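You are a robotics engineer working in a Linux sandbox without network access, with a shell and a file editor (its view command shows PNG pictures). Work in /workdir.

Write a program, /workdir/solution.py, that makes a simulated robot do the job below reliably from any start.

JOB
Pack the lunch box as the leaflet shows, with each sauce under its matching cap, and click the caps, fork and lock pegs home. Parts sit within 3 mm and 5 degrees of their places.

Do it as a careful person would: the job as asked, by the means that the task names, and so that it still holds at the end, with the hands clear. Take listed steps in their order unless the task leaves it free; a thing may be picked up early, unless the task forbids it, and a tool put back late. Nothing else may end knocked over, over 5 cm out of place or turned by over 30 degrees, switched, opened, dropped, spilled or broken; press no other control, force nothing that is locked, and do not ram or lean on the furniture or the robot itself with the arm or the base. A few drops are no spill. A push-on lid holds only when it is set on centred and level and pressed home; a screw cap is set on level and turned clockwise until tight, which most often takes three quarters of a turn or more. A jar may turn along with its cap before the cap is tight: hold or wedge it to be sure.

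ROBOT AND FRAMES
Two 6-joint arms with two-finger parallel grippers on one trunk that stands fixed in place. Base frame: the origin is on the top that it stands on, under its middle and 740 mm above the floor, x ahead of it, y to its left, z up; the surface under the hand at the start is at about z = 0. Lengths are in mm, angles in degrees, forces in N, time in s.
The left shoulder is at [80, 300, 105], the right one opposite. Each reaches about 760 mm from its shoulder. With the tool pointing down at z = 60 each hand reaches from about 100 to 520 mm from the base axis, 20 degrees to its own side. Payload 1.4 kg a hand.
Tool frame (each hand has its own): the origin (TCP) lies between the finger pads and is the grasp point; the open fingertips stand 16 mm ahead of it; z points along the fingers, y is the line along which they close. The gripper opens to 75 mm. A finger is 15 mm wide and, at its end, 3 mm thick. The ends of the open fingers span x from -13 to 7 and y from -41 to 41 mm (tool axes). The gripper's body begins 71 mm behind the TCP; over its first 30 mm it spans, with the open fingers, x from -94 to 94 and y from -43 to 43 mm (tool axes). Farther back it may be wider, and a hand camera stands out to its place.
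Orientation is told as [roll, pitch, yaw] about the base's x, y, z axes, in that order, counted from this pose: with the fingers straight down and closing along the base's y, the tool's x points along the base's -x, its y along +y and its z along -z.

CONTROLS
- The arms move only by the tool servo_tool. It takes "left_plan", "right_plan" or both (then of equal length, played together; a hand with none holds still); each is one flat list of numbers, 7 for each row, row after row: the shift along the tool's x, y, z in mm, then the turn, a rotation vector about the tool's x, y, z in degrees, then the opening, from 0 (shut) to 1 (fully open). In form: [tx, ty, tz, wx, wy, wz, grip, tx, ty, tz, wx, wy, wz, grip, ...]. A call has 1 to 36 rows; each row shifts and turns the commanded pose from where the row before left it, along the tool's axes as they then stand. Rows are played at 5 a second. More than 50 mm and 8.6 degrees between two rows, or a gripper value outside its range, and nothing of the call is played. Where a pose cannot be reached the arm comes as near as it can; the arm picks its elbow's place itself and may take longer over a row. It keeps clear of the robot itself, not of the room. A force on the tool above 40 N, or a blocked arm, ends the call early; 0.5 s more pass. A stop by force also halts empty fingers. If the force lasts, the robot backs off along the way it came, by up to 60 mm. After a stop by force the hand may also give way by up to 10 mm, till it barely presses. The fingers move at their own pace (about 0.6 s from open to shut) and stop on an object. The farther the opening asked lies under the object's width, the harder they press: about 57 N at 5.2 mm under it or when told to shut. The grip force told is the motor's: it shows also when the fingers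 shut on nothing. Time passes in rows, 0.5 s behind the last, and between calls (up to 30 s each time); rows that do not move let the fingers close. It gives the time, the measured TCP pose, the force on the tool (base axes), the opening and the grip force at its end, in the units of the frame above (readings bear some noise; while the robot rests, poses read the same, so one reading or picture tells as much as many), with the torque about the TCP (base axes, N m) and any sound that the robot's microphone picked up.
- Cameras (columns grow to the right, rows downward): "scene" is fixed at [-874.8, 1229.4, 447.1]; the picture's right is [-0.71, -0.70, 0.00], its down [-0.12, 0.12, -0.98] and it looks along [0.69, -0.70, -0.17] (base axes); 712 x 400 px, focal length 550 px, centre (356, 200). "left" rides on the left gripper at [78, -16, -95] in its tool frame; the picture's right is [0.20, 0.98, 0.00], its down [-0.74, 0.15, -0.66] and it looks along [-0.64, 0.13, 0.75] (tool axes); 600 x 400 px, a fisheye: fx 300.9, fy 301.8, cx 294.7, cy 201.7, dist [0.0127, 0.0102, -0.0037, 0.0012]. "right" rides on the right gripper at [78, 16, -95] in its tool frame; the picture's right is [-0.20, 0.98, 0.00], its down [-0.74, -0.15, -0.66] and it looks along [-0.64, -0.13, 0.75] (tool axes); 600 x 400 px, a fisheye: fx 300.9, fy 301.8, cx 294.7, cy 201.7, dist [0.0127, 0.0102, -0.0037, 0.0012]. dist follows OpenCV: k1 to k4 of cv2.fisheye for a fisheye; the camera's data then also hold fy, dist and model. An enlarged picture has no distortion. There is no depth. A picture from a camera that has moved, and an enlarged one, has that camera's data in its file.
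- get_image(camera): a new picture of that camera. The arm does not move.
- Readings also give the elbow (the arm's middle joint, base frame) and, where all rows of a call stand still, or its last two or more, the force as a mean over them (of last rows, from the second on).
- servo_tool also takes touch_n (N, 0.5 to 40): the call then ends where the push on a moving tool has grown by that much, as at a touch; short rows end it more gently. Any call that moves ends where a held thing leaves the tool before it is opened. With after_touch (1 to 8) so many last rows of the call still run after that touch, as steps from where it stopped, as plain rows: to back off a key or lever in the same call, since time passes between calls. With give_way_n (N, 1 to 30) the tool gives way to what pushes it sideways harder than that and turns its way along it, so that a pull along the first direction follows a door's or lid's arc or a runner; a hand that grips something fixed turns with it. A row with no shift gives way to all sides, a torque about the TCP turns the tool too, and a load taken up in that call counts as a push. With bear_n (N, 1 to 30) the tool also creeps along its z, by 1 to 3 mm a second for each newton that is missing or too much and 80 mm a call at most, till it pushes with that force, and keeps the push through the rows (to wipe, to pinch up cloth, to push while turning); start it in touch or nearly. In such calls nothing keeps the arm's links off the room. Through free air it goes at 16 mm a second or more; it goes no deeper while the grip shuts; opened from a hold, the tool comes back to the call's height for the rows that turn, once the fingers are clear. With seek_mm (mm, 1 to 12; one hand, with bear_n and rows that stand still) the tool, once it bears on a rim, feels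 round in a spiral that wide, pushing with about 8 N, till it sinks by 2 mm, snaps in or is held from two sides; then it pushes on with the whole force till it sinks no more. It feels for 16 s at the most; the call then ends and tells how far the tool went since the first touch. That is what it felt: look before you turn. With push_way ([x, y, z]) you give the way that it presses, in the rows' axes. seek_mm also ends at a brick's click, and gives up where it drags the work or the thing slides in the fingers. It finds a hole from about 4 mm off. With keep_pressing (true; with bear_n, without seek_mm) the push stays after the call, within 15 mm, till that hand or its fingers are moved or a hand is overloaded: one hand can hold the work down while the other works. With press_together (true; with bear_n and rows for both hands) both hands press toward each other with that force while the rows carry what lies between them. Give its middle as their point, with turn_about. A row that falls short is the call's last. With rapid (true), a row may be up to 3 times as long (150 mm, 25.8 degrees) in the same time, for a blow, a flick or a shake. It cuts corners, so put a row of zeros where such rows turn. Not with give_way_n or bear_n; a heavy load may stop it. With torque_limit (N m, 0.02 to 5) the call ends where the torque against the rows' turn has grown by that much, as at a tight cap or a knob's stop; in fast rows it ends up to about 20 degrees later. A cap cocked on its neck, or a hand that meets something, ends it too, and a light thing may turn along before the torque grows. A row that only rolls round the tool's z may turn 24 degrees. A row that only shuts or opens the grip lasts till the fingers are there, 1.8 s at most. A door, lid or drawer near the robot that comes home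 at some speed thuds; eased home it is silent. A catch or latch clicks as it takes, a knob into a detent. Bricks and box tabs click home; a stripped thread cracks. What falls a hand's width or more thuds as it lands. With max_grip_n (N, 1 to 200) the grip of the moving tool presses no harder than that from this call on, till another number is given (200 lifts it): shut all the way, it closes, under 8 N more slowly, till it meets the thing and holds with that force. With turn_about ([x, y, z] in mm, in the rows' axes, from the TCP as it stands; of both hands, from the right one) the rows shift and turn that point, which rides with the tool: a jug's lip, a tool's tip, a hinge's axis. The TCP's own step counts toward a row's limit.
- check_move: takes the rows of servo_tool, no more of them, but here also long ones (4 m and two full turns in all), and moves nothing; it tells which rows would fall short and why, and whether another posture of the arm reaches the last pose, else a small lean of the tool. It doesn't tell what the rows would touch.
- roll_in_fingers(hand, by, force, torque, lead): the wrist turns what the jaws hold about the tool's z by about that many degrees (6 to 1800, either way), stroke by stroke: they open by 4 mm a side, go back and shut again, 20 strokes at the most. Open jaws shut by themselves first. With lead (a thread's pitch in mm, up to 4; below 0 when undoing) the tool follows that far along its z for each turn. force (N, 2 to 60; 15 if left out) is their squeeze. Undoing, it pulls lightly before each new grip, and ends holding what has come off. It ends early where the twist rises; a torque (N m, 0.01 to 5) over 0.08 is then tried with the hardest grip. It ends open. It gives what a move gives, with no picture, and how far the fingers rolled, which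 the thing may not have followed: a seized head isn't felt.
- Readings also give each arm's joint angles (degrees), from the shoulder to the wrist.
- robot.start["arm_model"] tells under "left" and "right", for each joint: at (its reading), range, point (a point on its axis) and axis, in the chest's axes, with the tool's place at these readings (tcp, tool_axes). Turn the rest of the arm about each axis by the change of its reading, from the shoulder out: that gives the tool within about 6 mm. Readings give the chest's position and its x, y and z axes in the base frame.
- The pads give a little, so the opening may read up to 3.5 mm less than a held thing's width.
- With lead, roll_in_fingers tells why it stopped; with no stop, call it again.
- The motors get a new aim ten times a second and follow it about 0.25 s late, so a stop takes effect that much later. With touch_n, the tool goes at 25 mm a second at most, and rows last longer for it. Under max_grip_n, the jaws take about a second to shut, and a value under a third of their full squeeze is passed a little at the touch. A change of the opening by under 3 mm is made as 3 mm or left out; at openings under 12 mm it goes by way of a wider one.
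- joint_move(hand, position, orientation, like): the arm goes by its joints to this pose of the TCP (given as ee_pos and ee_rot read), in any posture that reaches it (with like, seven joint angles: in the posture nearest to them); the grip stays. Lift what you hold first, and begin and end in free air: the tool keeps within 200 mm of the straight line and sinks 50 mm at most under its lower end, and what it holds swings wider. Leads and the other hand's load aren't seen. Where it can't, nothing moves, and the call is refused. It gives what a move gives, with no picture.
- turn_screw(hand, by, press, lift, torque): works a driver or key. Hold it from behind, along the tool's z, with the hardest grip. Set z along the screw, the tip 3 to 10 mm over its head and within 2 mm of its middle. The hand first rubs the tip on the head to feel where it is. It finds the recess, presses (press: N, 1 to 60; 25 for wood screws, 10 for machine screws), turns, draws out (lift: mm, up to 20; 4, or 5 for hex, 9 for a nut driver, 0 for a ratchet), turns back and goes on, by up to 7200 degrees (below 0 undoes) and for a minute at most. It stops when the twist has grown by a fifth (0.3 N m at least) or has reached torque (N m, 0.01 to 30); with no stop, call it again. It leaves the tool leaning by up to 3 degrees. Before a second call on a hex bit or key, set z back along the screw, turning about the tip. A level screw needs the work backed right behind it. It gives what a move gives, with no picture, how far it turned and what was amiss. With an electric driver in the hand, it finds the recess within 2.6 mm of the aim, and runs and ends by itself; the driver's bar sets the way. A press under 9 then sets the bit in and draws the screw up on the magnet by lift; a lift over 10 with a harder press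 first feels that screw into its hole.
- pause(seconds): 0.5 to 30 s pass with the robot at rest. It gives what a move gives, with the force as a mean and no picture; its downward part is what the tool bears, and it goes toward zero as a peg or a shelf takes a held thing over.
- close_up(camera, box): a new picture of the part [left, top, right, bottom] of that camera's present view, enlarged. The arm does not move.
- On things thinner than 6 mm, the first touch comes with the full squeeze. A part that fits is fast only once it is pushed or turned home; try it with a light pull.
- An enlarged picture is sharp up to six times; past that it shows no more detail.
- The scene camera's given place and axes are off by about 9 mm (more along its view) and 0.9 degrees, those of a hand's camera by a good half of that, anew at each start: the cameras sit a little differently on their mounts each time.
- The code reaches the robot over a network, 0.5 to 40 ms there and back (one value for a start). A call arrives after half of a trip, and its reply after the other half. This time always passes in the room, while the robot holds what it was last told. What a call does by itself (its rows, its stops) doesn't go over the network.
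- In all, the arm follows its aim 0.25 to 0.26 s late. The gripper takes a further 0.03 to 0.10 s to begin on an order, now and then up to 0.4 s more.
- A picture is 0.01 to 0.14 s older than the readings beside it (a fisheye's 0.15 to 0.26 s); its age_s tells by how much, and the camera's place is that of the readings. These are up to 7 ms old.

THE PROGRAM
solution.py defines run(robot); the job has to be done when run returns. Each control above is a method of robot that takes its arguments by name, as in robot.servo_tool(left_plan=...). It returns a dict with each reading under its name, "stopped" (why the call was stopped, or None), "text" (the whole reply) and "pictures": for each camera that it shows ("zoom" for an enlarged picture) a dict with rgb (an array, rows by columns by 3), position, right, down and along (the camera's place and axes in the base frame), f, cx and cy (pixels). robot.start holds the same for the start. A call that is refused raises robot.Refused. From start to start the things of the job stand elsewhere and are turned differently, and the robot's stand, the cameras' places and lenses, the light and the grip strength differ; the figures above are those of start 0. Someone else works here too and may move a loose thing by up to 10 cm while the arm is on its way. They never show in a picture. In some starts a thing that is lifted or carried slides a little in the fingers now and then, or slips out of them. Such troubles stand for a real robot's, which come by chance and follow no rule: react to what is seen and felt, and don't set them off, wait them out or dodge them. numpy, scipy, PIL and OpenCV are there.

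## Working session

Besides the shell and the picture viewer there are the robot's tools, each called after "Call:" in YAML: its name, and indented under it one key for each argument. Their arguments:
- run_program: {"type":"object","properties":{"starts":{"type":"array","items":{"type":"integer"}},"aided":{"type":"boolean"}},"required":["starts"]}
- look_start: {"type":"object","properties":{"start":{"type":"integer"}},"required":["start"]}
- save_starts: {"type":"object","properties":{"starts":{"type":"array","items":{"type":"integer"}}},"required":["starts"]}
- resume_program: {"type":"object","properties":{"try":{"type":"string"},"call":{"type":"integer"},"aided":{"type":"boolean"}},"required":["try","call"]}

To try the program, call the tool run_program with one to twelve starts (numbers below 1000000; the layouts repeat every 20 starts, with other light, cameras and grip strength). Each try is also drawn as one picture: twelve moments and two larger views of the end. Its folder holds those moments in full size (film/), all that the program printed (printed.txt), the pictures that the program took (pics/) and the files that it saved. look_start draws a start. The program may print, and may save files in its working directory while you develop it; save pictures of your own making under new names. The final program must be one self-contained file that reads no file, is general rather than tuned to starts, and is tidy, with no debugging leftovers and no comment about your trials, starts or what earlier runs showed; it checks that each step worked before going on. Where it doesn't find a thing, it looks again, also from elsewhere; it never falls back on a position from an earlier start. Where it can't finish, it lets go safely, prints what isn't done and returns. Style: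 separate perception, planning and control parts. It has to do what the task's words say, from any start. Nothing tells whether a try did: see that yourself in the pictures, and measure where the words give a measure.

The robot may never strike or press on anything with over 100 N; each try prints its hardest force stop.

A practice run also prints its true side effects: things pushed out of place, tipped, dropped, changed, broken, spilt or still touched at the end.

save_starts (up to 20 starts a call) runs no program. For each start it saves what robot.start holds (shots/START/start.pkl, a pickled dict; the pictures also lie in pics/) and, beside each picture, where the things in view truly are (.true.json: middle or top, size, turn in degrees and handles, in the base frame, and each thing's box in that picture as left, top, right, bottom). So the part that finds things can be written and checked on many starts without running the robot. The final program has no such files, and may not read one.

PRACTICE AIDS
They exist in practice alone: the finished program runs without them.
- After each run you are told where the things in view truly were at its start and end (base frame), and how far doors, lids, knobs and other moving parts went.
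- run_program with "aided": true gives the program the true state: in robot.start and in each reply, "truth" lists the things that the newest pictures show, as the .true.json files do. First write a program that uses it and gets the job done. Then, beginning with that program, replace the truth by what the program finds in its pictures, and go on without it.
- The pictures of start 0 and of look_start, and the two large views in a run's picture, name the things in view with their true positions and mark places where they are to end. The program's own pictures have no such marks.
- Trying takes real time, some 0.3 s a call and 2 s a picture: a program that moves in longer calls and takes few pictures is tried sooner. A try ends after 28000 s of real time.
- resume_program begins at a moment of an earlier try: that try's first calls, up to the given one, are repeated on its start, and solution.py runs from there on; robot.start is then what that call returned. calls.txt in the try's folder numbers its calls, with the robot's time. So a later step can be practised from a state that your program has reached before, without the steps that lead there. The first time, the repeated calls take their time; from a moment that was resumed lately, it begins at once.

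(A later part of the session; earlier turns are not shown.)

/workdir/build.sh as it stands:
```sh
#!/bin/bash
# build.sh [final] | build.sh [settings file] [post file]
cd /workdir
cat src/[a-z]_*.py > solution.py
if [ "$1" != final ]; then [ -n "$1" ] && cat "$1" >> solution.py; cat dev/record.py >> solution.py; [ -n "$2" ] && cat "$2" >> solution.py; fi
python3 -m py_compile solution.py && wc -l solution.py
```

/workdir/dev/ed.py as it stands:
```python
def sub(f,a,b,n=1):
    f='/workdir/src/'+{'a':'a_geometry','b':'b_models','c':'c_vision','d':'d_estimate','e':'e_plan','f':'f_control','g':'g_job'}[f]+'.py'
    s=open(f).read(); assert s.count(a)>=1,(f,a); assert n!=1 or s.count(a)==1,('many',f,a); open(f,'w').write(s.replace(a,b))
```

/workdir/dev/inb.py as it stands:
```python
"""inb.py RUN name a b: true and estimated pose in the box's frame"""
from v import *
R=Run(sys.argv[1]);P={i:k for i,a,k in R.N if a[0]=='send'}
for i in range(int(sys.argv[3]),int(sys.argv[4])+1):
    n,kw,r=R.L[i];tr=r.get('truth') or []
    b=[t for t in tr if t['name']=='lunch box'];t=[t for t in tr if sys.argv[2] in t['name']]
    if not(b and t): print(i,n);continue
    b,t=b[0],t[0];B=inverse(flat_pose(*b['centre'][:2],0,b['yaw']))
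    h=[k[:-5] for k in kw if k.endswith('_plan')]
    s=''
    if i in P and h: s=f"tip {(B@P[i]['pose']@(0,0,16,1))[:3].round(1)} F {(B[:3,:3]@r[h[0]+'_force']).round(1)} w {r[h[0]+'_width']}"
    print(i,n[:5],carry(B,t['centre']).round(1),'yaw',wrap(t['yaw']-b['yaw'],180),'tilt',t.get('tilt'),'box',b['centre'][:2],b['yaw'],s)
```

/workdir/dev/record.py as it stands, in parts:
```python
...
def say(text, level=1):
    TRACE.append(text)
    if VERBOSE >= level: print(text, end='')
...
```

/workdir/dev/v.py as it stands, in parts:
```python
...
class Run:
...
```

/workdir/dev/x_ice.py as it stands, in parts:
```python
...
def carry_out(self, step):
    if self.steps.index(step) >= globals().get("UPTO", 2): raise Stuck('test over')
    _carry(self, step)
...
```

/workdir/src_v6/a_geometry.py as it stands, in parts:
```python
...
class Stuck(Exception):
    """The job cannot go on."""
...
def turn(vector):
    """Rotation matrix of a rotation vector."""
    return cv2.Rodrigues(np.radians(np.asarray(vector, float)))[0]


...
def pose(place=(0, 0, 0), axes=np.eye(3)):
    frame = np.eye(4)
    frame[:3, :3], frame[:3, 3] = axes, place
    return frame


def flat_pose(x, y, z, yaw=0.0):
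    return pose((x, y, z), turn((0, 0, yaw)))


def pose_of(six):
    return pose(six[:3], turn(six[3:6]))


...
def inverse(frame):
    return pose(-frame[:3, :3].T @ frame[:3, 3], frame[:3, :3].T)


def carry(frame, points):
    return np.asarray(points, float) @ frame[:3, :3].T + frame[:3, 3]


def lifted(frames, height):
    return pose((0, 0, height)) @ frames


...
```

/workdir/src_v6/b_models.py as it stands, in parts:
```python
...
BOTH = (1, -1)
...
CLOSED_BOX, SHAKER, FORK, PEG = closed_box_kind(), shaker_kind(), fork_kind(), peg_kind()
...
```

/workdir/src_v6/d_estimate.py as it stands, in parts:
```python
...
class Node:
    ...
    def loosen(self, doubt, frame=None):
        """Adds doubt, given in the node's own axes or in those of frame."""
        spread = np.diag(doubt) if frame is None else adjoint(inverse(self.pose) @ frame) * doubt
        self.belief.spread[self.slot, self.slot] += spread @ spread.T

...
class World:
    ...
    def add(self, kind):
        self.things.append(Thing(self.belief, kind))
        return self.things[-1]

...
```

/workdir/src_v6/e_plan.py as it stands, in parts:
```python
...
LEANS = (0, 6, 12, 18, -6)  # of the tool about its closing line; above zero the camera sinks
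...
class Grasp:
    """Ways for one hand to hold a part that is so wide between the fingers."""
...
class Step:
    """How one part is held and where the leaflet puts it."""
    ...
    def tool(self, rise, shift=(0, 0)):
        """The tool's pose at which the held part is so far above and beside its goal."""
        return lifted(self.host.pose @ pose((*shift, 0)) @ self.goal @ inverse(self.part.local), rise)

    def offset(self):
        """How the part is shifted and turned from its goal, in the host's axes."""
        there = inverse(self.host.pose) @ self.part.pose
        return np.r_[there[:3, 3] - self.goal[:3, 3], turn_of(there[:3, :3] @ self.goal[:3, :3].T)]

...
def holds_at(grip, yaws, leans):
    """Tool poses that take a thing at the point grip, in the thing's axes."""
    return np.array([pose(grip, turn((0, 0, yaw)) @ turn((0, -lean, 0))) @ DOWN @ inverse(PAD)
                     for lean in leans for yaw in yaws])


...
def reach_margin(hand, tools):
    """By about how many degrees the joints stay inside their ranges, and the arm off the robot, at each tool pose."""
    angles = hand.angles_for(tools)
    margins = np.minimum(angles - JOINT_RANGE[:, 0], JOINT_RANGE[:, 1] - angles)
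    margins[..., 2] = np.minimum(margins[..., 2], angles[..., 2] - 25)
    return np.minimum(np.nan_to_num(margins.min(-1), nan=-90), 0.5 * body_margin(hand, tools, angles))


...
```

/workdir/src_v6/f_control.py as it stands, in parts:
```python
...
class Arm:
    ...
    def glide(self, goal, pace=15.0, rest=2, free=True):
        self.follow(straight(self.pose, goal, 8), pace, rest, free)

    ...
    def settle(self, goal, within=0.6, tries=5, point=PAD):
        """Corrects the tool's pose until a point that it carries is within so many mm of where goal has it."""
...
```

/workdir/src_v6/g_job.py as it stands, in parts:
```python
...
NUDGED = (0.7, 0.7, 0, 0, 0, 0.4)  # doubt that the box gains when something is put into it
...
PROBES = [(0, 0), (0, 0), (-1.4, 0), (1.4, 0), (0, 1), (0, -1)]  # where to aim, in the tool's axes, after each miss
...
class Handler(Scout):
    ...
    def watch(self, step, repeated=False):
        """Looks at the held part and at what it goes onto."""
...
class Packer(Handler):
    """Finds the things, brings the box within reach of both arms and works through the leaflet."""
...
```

```bash
cd /workdir && python3 dev/inb.py 051_start40 wrap 132 690 | awk '{k=$3$4$5$6$12$13$14$15; if(k!=p) print; p=k}' | cut -c1-90 | head -20; OMP_NUM_THREADS=1 python3 dev/v.py 051_start40 121 135 189 191 c=2 s=1.5
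```

```text
132 servo [ 1.9 43.  36. ] yaw 0.0 tilt 0 box [221.0, -3.0] 165.0 tip [ 7.9 39.4 28.9] F [
599 servo [ 1.2 43.  36. ] yaw 1.0 tilt 0 box [221.0, -3.0] 164.0 tip [  4.8 -43.5  80. ] 
643 servo [ 2.2 42.  36. ] yaw 0.0 tilt 0 box [221.0, -4.0] 165.0 tip [ 5.9 85.5 84. ] F [
684 servo [ 3.2 42.3 36. ] yaw 0.0 tilt 0 box [222.0, -4.0] 165.0 tip [  6.1 -89.5  82.8] 
```

View /workdir/pics/m.png

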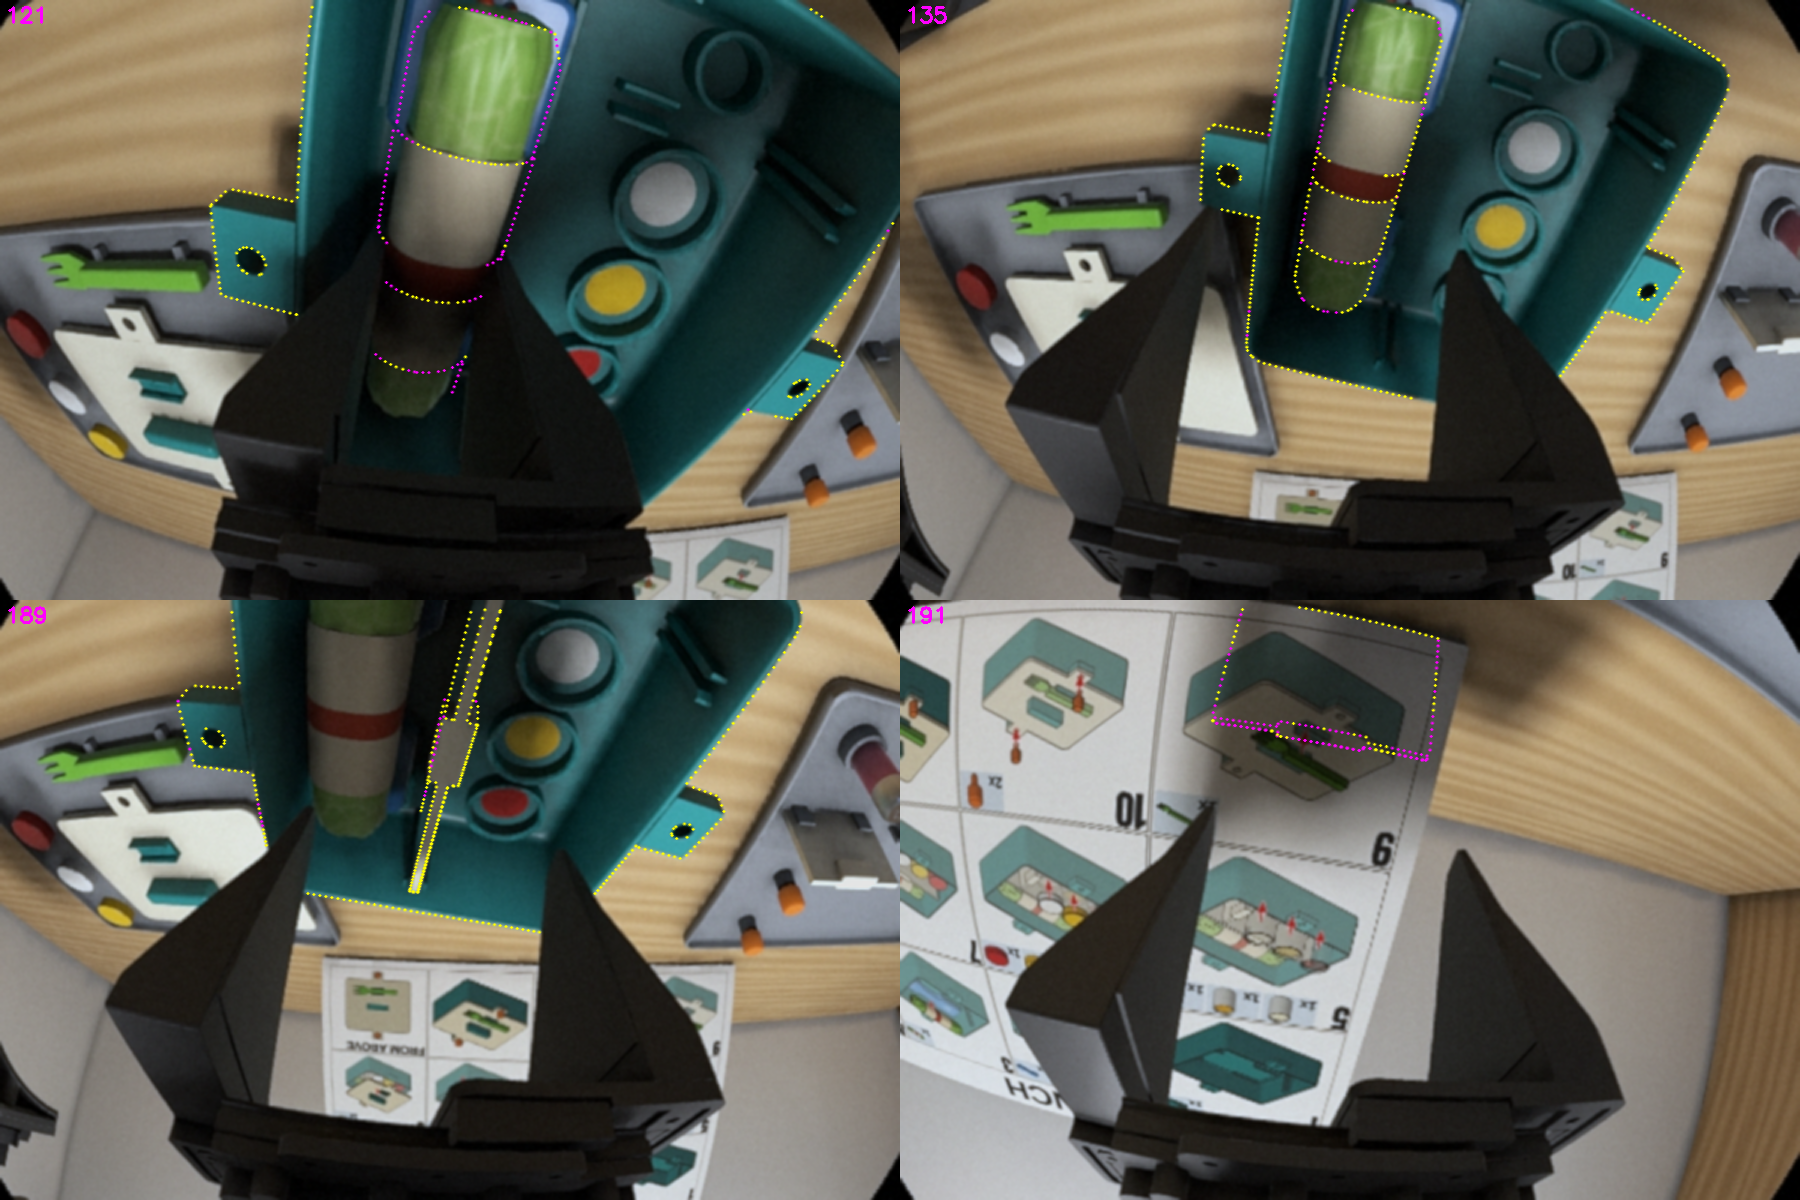

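```bash
cd /workdir && cat > dev/wr.py <<'E'
"""wr.py: wrap estimate against the truth (mean over the rest of the run), in the box's frame"""
from v import *
for d in sorted(glob.glob('/workdir/runs/04[1-8]_*')+glob.glob('/workdir/runs/05[1-9]_*')):
    if not os.path.exists(d+'/log.pkl'): continue
    try: R=Run(d.split('/')[-1])
    except Exception as e: continue
    est=None;tru=set()
    for i,(n,kw,r) in enumerate(R.L):
        tr={t['name']:t for t in r.get('truth') or []}
        ks=[k for n,k in R.S.get(i,[]) if n=='wrap' and not k['held']];bs=[k for n,k in R.S.get(i,[]) if n=='lunch box']
        if ks and bs:
            kb=bs[0];B=kb['frame']@pose_of(kb['change']);k=ks[0];p=(inverse(B)@k['frame']@pose_of(k['change']))[:3,3]
            if abs(p[1]-42)<6 and abs(p[0])<9: est=(i,p,inverse(B)[:3,3],k['support']);tru=set()
        if est and 'rolled lettuce wrap' in tr and 'lunch box' in tr:
            b,t=tr['lunch box'],tr['rolled lettuce wrap'];tru.add(tuple(carry(inverse(flat_pose(*b['centre'][:2],0,b['yaw'])),t['centre']).round(2)))
    if est and tru:
        t=np.mean(list(tru),0);print(d.split('/')[-1],int(d.split('start')[-1])%20,est[0],'est',est[1]-(0,42,20),'true',t-(0,42,36),len(tru),'dx %.1f'%(est[1][0]-t[0]),'cam',est[2].round(0))
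E
OMP_NUM_THREADS=1 python3 dev/wr.py 2>&1 | sed 's/  */ /g'; OMP_NUM_THREADS=1 python3 - <<'E'
import sys; sys.path.insert(0,'/workdir/dev')
from v import *
R=Run('051_start40')
for i in R.files:
    if i<46:
        print(i,[(n,round(k['support'],2),round(k['length']),(k['camera']@k['frame'])[:3,3].round(0).tolist()) for n,k in R.S.get(i,[]) if n in('short divider','tray') and k['support']>.6])
E
```

```text
041_start19 19 492 est [0.72 0.43 0.72] true [1.21 0.3 0. ] 2 dx -0.5 cam [178. -18. 183.]
041_start3 3 555 est [-2.24 0.85 0.49] true [-1.8 0.45 0. ] 1 dx -0.4 cam [170. -23. 169.]
042_start20 0 522 est [-1.24 0.45 0.03] true [ 0.14 -0.03 0. ] 2 dx -1.4 cam [181. -18. 175.]
042_start21 1 508 est [-1.36 1. 0.82] true [-1.75 0.68 0. ] 3 dx 0.4 cam [176. -16. 179.]
042_start22 2 595 est [-0.32 -0.1 0.7 ] true [-0.72 -0.05 0. ] 3 dx 0.4 cam [173. -28. 170.]
042_start24 4 589 est [-1.75 -0.4 0.2 ] true [-0.76 -0.39 0. ] 2 dx -1.0 cam [187. -14. 177.]
042_start25 5 495 est [-0.62 1.51 0.42] true [-0.44 1.6 0. ] 4 dx -0.2 cam [161. -18. 193.]
042_start26 6 539 est [-0.54 0.57 2.85] true [ 0.37 -0.63 3.5 ] 4 dx -0.9 cam [180. -18. 191.]
043_start26 6 98 est [-0.08 0.54 0.64] true [0.74 0.42 0. ] 1 dx -0.8 cam [ 86. 46. 211.]
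044_start26 6 90 est [-0.65 -1.45 2.84] true [-1.41 -2.4 3. ] 1 dx 0.8 cam [ 59. -16. 229.]
045_start26 6 200 est [-0.41 0.15 1.1 ] true [0. 0.43 0. ] 1 dx -0.4 cam [ 82. 45. 215.]
046_start10 10 140 est [-1.05 -0.9 -0.72] true [ 0.7 -0.97 0. ] 1 dx -1.7 cam [ 95. 47. 193.]
046_start14 14 157 est [0.15 0.34 0.65] true [ 0.51 -0.24 0. ] 1 dx -0.4 cam [ 62. 44. 215.]
046_start16 16 132 est [-0.66 -0.48 1.04] true [-0.69 -0.77 0. ] 1 dx 0.0 cam [ 76. 45. 205.]
046_start22 2 228 est [-0.49 -0.09 0.39] true [-1.48 0.4 0. ] 1 dx 1.0 cam [-62. 14. 205.]
046_start26 6 129 est [0.34 0.36 0.74] true [1.41 0.43 0. ] 1 dx -1.1 cam [ 85. 46. 213.]
046_start9 9 301 est [-0.44 -1.1 -0.23] true [-1.18 0.04 0. ] 1 dx 0.7 cam [-21. 107. 210.]
048_start23 3 509 est [-1.27 0.69 0.46] true [-0.31 0.79 0. ] 2 dx -1.0 cam [185. -18. 173.]
048_start27 7 483 est [ 0.21 -0.73 0.9 ] true [0.5 0. 0. ] 2 dx -0.3 cam [162. -17. 195.]
048_start28 8 493 est [-0.94 0.7 0.81] true [-0.7 0.08 0. ] 2 dx -0.2 cam [185. -12. 173.]
048_start41 1 512 est [ 0.38 -0.67 0.42] true [ 0.88 -0.25 0. ] 2 dx -0.5 cam [179. -22. 178.]
048_start42 2 515 est [0.98 0.25 0.69] true [ 0.68 -0.03 0. ] 3 dx 0.3 cam [182. -25. 162.]
048_start46 6 498 est [0.03 0.52 0.8 ] true [-0.32 0.19 0. ] 1 dx 0.3 cam [172. -21. 185.]
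051_start29 9 535 est [-1.14 -0.75 0.55] true [-0.24 -1.22 0. ] 3 dx -0.9 cam [174. -17. 181.]
051_start30 10 511 est [-0.48 0.88 0.17] true [0.67 0.44 0. ] 1 dx -1.2 cam [179. -21. 169.]
051_start31 11 601 est [-0.69 0.76 0.47] true [0.01 0.45 0. ] 1 dx -0.7 cam [182. -27. 169.]
051_start32 12 513 est [0.62 0.31 0.36] true [ 1.1 -0.57 0. ] 3 dx -0.5 cam [179. -23. 171.]
051_start33 13 519 est [0.09 0.21 0.75] true [ 0.02 -0.27 0. ] 1 dx 0.1 cam [175. -25. 170.]
051_start34 14 557 est [-1.4 1.03 0.65] true [-1.08 0.67 0. ] 2 dx -0.3 cam [182. -17. 170.]
051_start35 15 485 est [-1.03 0.52 0.3 ] true [-0.5 0. 0. ] 2 dx -0.5 cam [182. -19. 175.]
051_start36 16 509 est [-0.09 1.13 0.86] true [0.01 0.45 0. ] 1 dx -0.1 cam [182. -21. 167.]
051_start37 17 520 est [-0.72 0.38 0.26] true [ 0.36 -0. 0. ] 2 dx -1.1 cam [188. -19. 171.]
051_start38 18 619 est [-0.68 0.59 0.13] true [-0.32 0.21 0. ] 3 dx -0.4 cam [176. -23. 171.]
051_start39 19 507 est [0.59 0.78 0.98] true [0.67 0.67 0. ] 3 dx -0.1 cam [162. -20. 180.]
051_start40 0 536 est [0.39 0.83 0.17] true [2.13 0.56 0. ] 4 dx -1.7 cam [178. -21. 177.]
3 []
5 []
7 []
10 []
12 []
14 []
16 []
18 []
21 []
25 []
27 []
30 []
33 [('tray', np.float64(0.93), 820, [330.0, -260.0, -1.0]), ('tray', np.float64(0.91), 811, [290.0, -260.0, -1.0]), ('tray', np.float64(0.92), 811, [370.0, -260.0, -1.0])]
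35 [('tray', np.float64(0.99), 603, [335.0, -267.0, -1.0])]
37 [('tray', np.float64(0.99), 710, [333.0, -267.0, -1.0])]
40 [('tray', np.float64(0.71), 475, [310.0, 320.0, -1.0]), ('short divider', np.float64(0.6), 147, [280.0, 218.0, 0.0]), ('short divider', np.float64(0.89), 106, [502.0, 223.0, 0.0])]
42 [('tray', np.float64(0.81), 471, [320.0, 310.0, -1.0]), ('tray', np.float64(0.83), 483, [260.0, 310.0, -1.0]), ('tray', np.float64(0.7), 328, [300.0, 300.0, -1.0]), ('tray', np.float64(0.74), 331, [240.0, 290.0, -1.0])]
45 []
```

```bash
cd /workdir && sed -n '1,/pot@/p' runs/051_start38/trace.txt | cut -c1-170; sed -n '/fork@/,/peg@/p' runs/051_start39/trace.txt | cut -c1-170; python3 dev/inb.py 051_start38 "long div" 195 300 | awk '{k=$3$4$5$6$7$8$9$10; if(k!=p) print; p=k}' | cut -c1-140
```

```text
missing ['shaker'] box [331.2 97.5] 10@46
[0@46] drag right -> [192.0 41.1] 75
ice pack@80 left 0.96/301 yaw -90 lean -0 roll 0 w 29.6 F 20.3
TROUBLE@82 stopped in row 10 (left hand): the held thing left the tool; the commanded pose is now the measured one
[0@85]   locate@87 1 m 500 n 1 [425 397 12] 0
  locate@91 3 m 1179 n 3 [425 397 12] 1
found ice pack@91 [425 397 12] 1 true [419 396 12] 0
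ice pack@100 left 0.96/311 yaw -91 lean -0 roll -1 w 29.8 F 21.4
  see@104 0.91/159 0.99/432 0.99/432 chg [0.3 0.4 3.3 0.1 0.3 -0.0] off [0.2 0.8 76.8 -0.3 0.3 0.5]
  see@116 0.91/141 1.00/192 1.00/192 chg [-0.1 0.0 -0.2 0.2 0.1 -0.0] off [0.5 0.8 10.8 -0.1 0.1 0.1]
  see@119 0.87/136 1.00/193 1.00/193 chg [-0.1 0.0 -0.1 0.2 0.1 -0.0] off [-0.5 0.2 10.2 -0.0 0.0 -0.1]
  down@123 [0.4 -0.3 -0.1 -0.0 0.1 -0.0] F [0.3, -0.1, 2.4] 
  set@132 ice pack True 0.88/188 [1.5 -0.7 0.6] 
[1@132] wrap@143 left 0.80/305 yaw 90 lean 6 roll 0 w 30.9 F 3.5
  see@147 0.75/229 0.98/437 0.98/437 chg [-1.0 -0.1 1.5 -0.1 0.0 0.1] off [2.7 1.9 61.3 -0.2 -0.7 0.1]
  see@158 0.79/243 1.00/206 1.00/206 chg [0.3 0.0 -0.1 -0.1 -0.3 -0.0] off [0.4 1.1 4.9 0.0 -0.0 -0.1]
  see@164 0.76/235 0.99/216 0.99/216 chg [0.4 0.1 -0.2 -0.1 -0.4 0.1] off [1.0 -0.9 6.3 -0.1 -0.2 0.3]
  see@167 0.78/240 1.00/217 1.00/217 chg [0.4 0.0 -0.1 -0.0 -0.3 0.0] off [0.1 -0.4 6.2 0.0 0.1 0.1]
  down@171 [-0.5 0.0 0.9 -0.1 0.1 0.1] F [0.6, 0.4, 1.8] 
  set@176 wrap True 0.94/365 [1.0 -0.2 0.5] 
[2@176] long divider@186 left 0.89/367 yaw 90 lean 12 roll 0 w 11.2 F 26.2
  see@190 0.99/182 0.98/482 0.98/482 chg [0.4 -0.2 -1.8 0.1 -1.6 -0.1] off [0.9 2.0 73.9 -0.4 1.4 -0.0]
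  see@194 1.00/183 0.98/481 0.98/481 chg [0.2 -0.0 0.1 0.0 -0.3 -0.1] off [0.6 1.8 64.2 0.1 -0.2 -0.1]
  see@200 0.98/179 0.99/484 0.99/484 chg [0.3 -0.0 0.1 0.0 -0.4 -0.1] off [-0.3 -0.5 65.7 -0.1 0.1 0.1]
  down@206 [0.8 1.0 52.0 0.2 -0.1 -0.1] F [-0.2, 0.9, 1.7] 
  see@207 0.95/185 0.98/474 0.98/474 chg [8.9 0.0 0.0 0.1 -10.9 -0.2] off [-8.3 1.0 52.1 0.0 10.8 -0.2]
TROUBLE@207 the long divider does not go in
[2@210]   see@212 0.95/181 1.00/495 1.00/495 chg [0.9 -0.0 -0.1 -0.0 -0.9 -0.2] off [-0.6 1.1 75.9 0.5 1.3 -0.1]
  see@216 0.96/182 0.99/490 0.99/490 chg [0.4 -0.0 -0.1 -0.0 -0.4 -0.1] off [-0.4 1.0 66.8 0.2 0.1 -0.1]
  see@220 0.96/183 0.99/490 0.99/490 chg [0.3 -0.0 -0.0 -0.0 -0.4 -0.1] off [0.5 -0.3 65.4 -0.1 -0.2 -0.0]
  down@228 [-1.0 -0.7 34.8 -0.5 0.5 0.1] F [0.4, -0.1, 3.0] 
  set@237 long divider True 0.83/308 [6.3 3.6 14.4] 
[2@237] TROUBLE@239 the long divider is not where it was
[2@242] TROUBLE@245 the long divider is not where it was
[2@248]   locate@250 1 m 209 n 1 [203 67 30] 16
  locate@255 3 m 1322 n 3 [203 39 60] 21
found long divider@255 [203 39 60] 21 true [196 39 60] 21
TROUBLE@268 the fingers did not get round the long divider
[2@271]   locate@273 1 m 70 n 1 [245 29 18] 50
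  locate@278 3 m -1147 n 1 [242 19 97] 63
  locate@280 1 m 69 n 1 [221 36 34] 23
  locate@284 3 m 1188 n 3 [199 41 60] 20
found long divider@284 [199 41 60] 20 true [192 41 60] 21
long divider@294 right 0.91/358 yaw 69 lean 32 roll -1 w 11.2 F 26.6
  see@297 0.88/133 0.99/510 0.99/510 chg [1.8 0.3 2.3 0.4 -1.3 0.2] off [1.3 -1.2 78.5 0.1 -1.4 0.2]
  see@303 0.95/154 0.98/504 0.98/504 chg [-0.4 0.1 0.6 -0.2 0.2 -0.0] off [-0.1 0.2 66.1 0.0 0.1 -0.0]
  down@315 [-0.7 -0.5 2.4 -0.2 -0.2 0.1] F [-0.3, -1.3, 2.5] 
  set@320 long divider True 0.94/366 [1.1 0.6 0.1] 
[3@320] short divider@329 left 0.84/205 yaw -89 lean 6 roll 0 w 11.2 F 26.3
  see@333 0.95/132 0.99/400 0.99/400 chg [0.5 0.1 1.1 -0.0 -0.3 0.0] off [-0.2 1.1 77.5 0.2 -0.0 -0.2]
  see@338 0.97/137 0.99/399 0.99/399 chg [0.0 0.0 0.1 0.0 0.1 -0.0] off [0.1 0.3 67.1 -0.2 -0.0 0.1]
  down@347 [0.5 0.5 0.8 0.1 0.1 -0.2] F [1.1, -0.9, 4.9] 
  set@352 short divider True 0.87/152 [0.6 0.2 0.7] 
[4@352] ketchup pot@363 left 1.00/120 yaw -30 lean 18 roll -0 w 35.0 F 16.1
[12@542] fork@554 right 0.89/313 yaw 87 lean -36 roll 1 w 11.3 F 27.4 -> [358 -78 0] tilt 0 yaw -75 lean -35 roll 0
[12@567]   locate@570 1 m 257 n 1 [357 -78 6] 2
  locate@574 3 m 873 n 3 [358 -78 5] 1
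found fork@574 [358 -78 5] 1 true [359 -77 6] 0
fork@583 right 0.79/260 yaw -75 lean 0 roll -1 w 11.1 F 26.2
TROUBLE@585 stopped in row 10 (right hand): the held thing left the tool; the commanded pose is now the measured one
[12@588]   locate@590 1 m 232 n 1 [354 -77 7] 4
  locate@595 3 m 800 n 3 [355 -77 5] 2
found fork@595 [355 -77 5] 2 true [357 -77 6] 0
TROUBLE@605 the fork is not in the fingers
[12@608]   locate@610 1 m 169 n 1 [414 -68 5] 3
  locate@615 3 m 595 n 3 [415 -69 5] 3
found fork@615 [415 -69 5] 3 true [415 -68 6] 0
fork@624 right 0.88/291 yaw -70 lean 0 roll -4 w 11.3 F 26.9
  see@627 0.95/243 0.98/583 0.98/583 chg [-0.2 -0.6 1.2 -2.0 -0.9 0.4] off [-1.1 0.3 29.9 -1.6 -0.8 0.5]
  see@634 0.93/238 0.95/559 0.95/559 chg [0.0 -0.1 -0.0 -0.9 -0.0 0.1] off [0.4 -0.1 9.3 0.0 0.0 -0.0]
  down@638 [0.3 -0.1 1.6 -0.1 -0.0 -0.0] F [0.5, 2.0, 5.0] 
  set@643 fork True 0.92/305 [0.3 0.7 0.8] 
  press@651 8 z 101.9 F [0.0, 0.6, 8.2] 
  press@652 14 z 101.1 F [0.7, 0.3, 15.8] 
  press@653 20 z 99.4 F [0.2, 1.7, 21.1] snap
  set@656 fork True 0.93/258 [1.4 2.1 2.7] CLICK
[13@656] lock peg@665 left 1.00/58 yaw -45 lean 19 roll 0 w 16.5 F 44.1
195 servo [-0.7  6.  95. ] yaw 0.0 tilt 1 box [187.0, 40.0] 74.0 tip [ -0.5   0.2 112.4] F [ 0.3  0.2 -0.8] w 11.2
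196 servo [-1.4  4.8 93. ] yaw 0.0 tilt 1 box [187.0, 40.0] 74.0 tip [ -1.   -1.5 110.9] F [-0.5 -0.8  0.8] w 11.2
197 servo [ 1.5  5.6 93. ] yaw 0.0 tilt 1 box [187.0, 40.0] 74.0 tip [  1.5  -0.6 109.9] F [-0.   1.1 -0.8] w 11.2
198 servo [-0.4  5.1 93. ] yaw 0.0 tilt 1 box [187.0, 40.0] 74.0 tip [ -0.9  -0.9 110.7] F [-0.2 -0.7 -1.1] w 11.2
201 servo [-2.3  4.5 92. ] yaw 0.0 tilt 0 box [187.0, 40.0] 74.0 tip [ -1.7  -1.4 109.2] F [0.4 0.3 0.2] w 11.2
205 servo [-2.6  5.5 86. ] yaw 0.0 tilt 4 box [187.0, 40.0] 74.0 tip [ -0.7  -0.6 103.3] F [-0.5  0.3  1.4] w 11.2
206 servo [-3.9  6.2 79. ] yaw 0.0 tilt 8 box [187.0, 40.0] 74.0 tip [ 0.2  0.2 97. ] F [0.8 0.4 1.7] w 11.2
209 servo [ -1.2   8.  112. ] yaw 1.0 tilt 8 box [187.0, 40.0] 74.0 tip [  2.1   2.  129.4] F [ 0.6  1.3 -1.3] w 11.2
210 servo [  1.4   9.8 119. ] yaw 1.0 tilt 7 box [187.0, 40.0] 74.0 tip [  3.8   3.6 136.7] F [ 1.3  1.  -0.5] w 11.2
211 servo [  0.3   6.3 104. ] yaw 1.0 tilt 2 box [187.0, 40.0] 74.0 tip [  1.4   0.  121.6] F [ 1.   0.5 -1.6] w 11.2
213 servo [ 0.3  6.3 98. ] yaw 1.0 tilt 3 box [187.0, 40.0] 74.0 tip [  0.8   0.1 116.2] F [ 0.9 -0.6 -0.3] w 11.2
214 servo [ 0.3  6.3 95. ] yaw 1.0 tilt 3 box [187.0, 40.0] 74.0 tip [  0.6  -0.3 112.6] F [ 0.5 -0.7  0.7] w 11.2
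217 servo [ 1.8  4.7 94. ] yaw 1.0 tilt 4 box [187.0, 40.0] 74.0 tip [  1.5  -0.8 111.9] F [0.  0.6 0.7] w 11.2
218 servo [ 0.8  4.4 93. ] yaw 1.0 tilt 4 box [187.0, 40.0] 74.0 tip [  1.1  -0.8 111.1] F [-0.7  0.1  0. ] w 11.2
221 servo [ 0.5  5.4 91. ] yaw 1.0 tilt 3 box [187.0, 40.0] 74.0 tip [  0.5  -0.1 108.5] F [-0.2 -0.8 -0.4] w 11.2
223 servo [ 0.8  4.4 91. ] yaw 1.0 tilt 4 box [187.0, 40.0] 74.0 tip [  1.1  -1.6 109.3] F [-0.1  1.2 -0.3] w 11.2
224 servo [-0.1  4.1 91. ] yaw 1.0 tilt 3 box [187.0, 40.0] 74.0 tip [  0.5  -1.1 108.9] F [-1.  -1.   0.7] w 11.2
225 servo [ 1.5  5.6 86. ] yaw 1.0 tilt 4 box [187.0, 40.0] 74.0 tip [  1.3  -0.7 103.5] F [-0.4  0.1  1.1] w 11.2
226 servo [ 3.7  5.2 79. ] yaw 1.0 tilt 9 box [187.0, 40.0] 74.0 tip [ 1.3 -1.1 95.2] F [-0.7  0.3  2.6] w 11.2
227 servo [ 3.7  5.2 72. ] yaw 1.0 tilt 13 box [187.0, 40.0] 74.0 tip [ 0.2 -1.3 88.3] F [-0.4 -1.4  2.3] w 11.2
228 servo [ 5.9  4.8 66. ] yaw 1.0 tilt 18 box [187.0, 40.0] 74.0 tip [ 0.2 -1.1 80.5] F [ 0.  -0.4  3. ] w 11.2
230 servo [ 4.7  5.5 61. ] yaw 0.0 tilt 21 box [187.0, 40.0] 74.0 tip [ 0.3 -1.  80.6] F [0.1 0.5 0.4] w 18.2
238 servo [ 1.5 -8.9 60. ] yaw -10.0 tilt 21 box [187.0, 40.0] 74.0 tip [-4.3 -7.7 91.2] F [0.1 0.4 0.6] w 74.9
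265 servo [  1.4 -12.1  60. ] yaw -12.0 tilt 21 box [187.0, 40.0] 74.0 tip [ -4.2 -10.5  78.1] F [-0.2 -0.7  2.5] w 41.8
276 servo [ 2.3 -4.5 60. ] yaw -6.0 tilt 21 box [187.0, 40.0] 74.0 
295 servo [ 1.4 -4.8 82. ] yaw -6.0 tilt 20 box [187.0, 40.0] 74.0 tip [ -0.7 -11.1  93.5] F [-0.3  0.3 -0.6] w 11.2
296 servo [  3.   4. 107.] yaw 0.0 tilt 0 box [187.0, 40.0] 74.0 tip [  3.7  -2.6 119.1] F [-1.3 -0.3 -1.7] w 11.2
298 servo [ 1.8  4.7 98. ] yaw 0.0 tilt 2 box [187.0, 40.0] 74.0 tip [  2.8  -1.9 110.4] F [-0.1 -0.7 -0.1] w 11.2
299 servo [ 1.5  5.6 98. ] yaw 0.0 tilt 2 box [187.0, 40.0] 74.0 tip [  1.9  -1.  110.9] F [ 1.  -1.1  0.3] w 11.2
300 servo [ 2.5  5.9 96. ] yaw 0.0 tilt 1 box [187.0, 40.0] 74.0 tip [  3.4  -1.2 109.2] F [ 1.7 -0.6 -0.4] w 11.2
```

```bash
cd /workdir && python3 - <<'E'
import sys; sys.path.insert(0,'dev')
from ed import sub
sub('e','''    guided: bool = True  # whether its seat centres it
''','''    guided: bool = True  # whether its seat centres it
    entry: tuple = ()  # (rise, shift, pitch) by which one end goes in first and is set against its wall
    regrip: tuple = None  # where the pads take it once it is in its clip
''')
sub('e','''    def tool(self, rise, shift=(0, 0)):
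        """The tool's pose at which the held part is so far above and beside its goal."""
        return lifted(self.host.pose @ pose((*shift, 0)) @ self.goal @ inverse(self.part.local), rise)
''','''    def tool(self, rise, shift=(0, 0), pitch=0):
        """The tool's pose at which the held part is so far above and beside its goal, and pitched about its foot."""
        there = pose(self.goal[:3, 3] + (*shift, 0), turn((0, pitch, 0)) @ self.goal[:3, :3])
        return lifted(self.host.pose @ there @ inverse(self.part.local), rise)
''')
sub('e','1.6 < beside < 10','1.4 < beside < 10')
sub('e','''BOX, flat_pose(0, 5, 4), 62, proud=42),
''','''BOX, flat_pose(0, 5, 4), 62, proud=42,
                  entry=((68, -3, 2), (66, -3, 5), (65, 2.5, 5), (56.5, 2, 0), (55, 0, 0))),
''')
sub('e','''              Step(FORK, "right", (-7.7, 0, 11), 12, 30, CLOSED_BOX, flat_pose(7.7, -42, 75.3), 5, 15, 4.5,
                   guided=False)]
''','''              Step(FORK, "right", (-8, 0, 11), 12, 30, CLOSED_BOX, flat_pose(8.1, -42, 75.3), 5, 15, 4.5,
                   guided=False, regrip=(-38, 0, 9))]
''')
sub('e','''    return Grasp(hand, holds_at(step.grip, (0, 180) if step.kind.period == 360 else (0,), LEANS), step.width)
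''','''    grip = step.regrip if step.regrip and step.part.parent is step.host else step.grip
    return Grasp(hand, holds_at(grip, (0, 180) if step.kind.period == 360 else (0,), LEANS), step.width)
''')
sub('g','''        arm = self.arm
        for _ in range(4):
            arm.settle(step.tool(step.guide + 1.5), 0.5, 4, step.part.local)
''','''        arm, height = self.arm, step.guide + 1.5
        way = max(BOTH, key=lambda way: reach_margin(arm.hand, step.tool(height, pitch=5 * way)))
        for height, shift, pitch in step.entry:
            arm.glide(step.tool(height, (way * shift, 0), way * pitch), 4, 1, free=False)
        for _ in range(4):
            arm.settle(step.tool(height), 0.5, 4, step.part.local)
''')
sub('g','''        if step.offset()[2] > step.proud:
            self.box.loosen(NUDGED)
            self.watch(step)
        if step.offset()[2] > step.proud:
''','''        if step.offset()[2] > min(step.proud, rise + 13):
            self.box.loosen(NUDGED)
            self.watch(step)
        if step.offset()[2] > step.proud or np.abs(step.offset()[3:5]).max() > 8:
''')
sub('g','''                elif not thing.found:
                    self.world.search''','''                elif not thing.found and (thing is tray or count >= 3):
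                    self.world.search''')
E
awk 'length>120{print FILENAME": "FNR}' src/*.py; cat dev/x_ice.py; cat > dev/x_div.py <<'E'
_steps = leaflet_steps
def leaflet_steps(c):
    s = _steps(c); return s
_work = Packer.work
def work(self):
    step = self.steps[2]; self.done += self.steps[:2]
    for off in OFFS:
        PROBES[0] = (off, 0); step.misses = 0
        say(f'OFF {off}\n')
        self.carry_out(step); self.done.remove(step)
    raise Stuck('test over')
Packer.work = work
E
echo "VERBOSE=0;OFFS=(0,1.5,-1.5,0)" > dev/r.py; ./build.sh dev/r.py dev/x_div.py
```

```text
# stop after the wrap; aim the ice pack aside by BIAS
_carry = Packer.carry_out
def carry_out(self, step):
    if self.steps.index(step) >= globals().get("UPTO", 2): raise Stuck('test over')
    _carry(self, step)
Packer.carry_out = carry_out
_touch = Handler.touch_down
def touch_down(self, step, rise):
    if step.jiggle and not step.misses and not getattr(step, 'biased', 0):
        step.goal = pose((*BIAS, 0)) @ step.goal; step.biased = 1
    _touch(self, step, rise)
    say(f"  touched{_at()} {_n(step.offset())} F {self.arm.reply[self.arm.name + '_force']}\n", 0)
Handler.touch_down = touch_down
2532 solution.py
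```

```bash
cd /workdir; ls; cat build.sh; cat dev/x_div.py; wc -l src/*.py; ls runs | tail -5
```

```text
__pycache__
build.sh
dev
pics
runs
shots
solution.py
src
src_v1
src_v2
src_v3
src_v4_before
src_v5
src_v6
start0
#!/bin/bash
# build.sh [final] | build.sh [settings file] [post file]
cd /workdir
cat src/[a-z]_*.py > solution.py
if [ "$1" != final ]; then [ -n "$1" ] && cat "$1" >> solution.py; cat dev/record.py >> solution.py; [ -n "$2" ] && cat "$2" >> solution.py; fi
python3 -m py_compile solution.py && wc -l solution.py
_steps = leaflet_steps
def leaflet_steps(c):
    s = _steps(c); return s
_work = Packer.work
def work(self):
    step = self.steps[2]; self.done += self.steps[:2]
    for off in OFFS:
        PROBES[0] = (off, 0); step.misses = 0
        say(f'OFF {off}\n')
        self.carry_out(step); self.done.remove(step)
    raise Stuck('test over')
Packer.work = work
   213 src/a_geometry.py
   275 src/b_models.py
   384 src/c_vision.py
   349 src/d_estimate.py
   505 src/e_plan.py
   173 src/f_control.py
   502 src/g_job.py
  2401 total
051_start36
051_start37
051_start38
051_start39
051_start40
```

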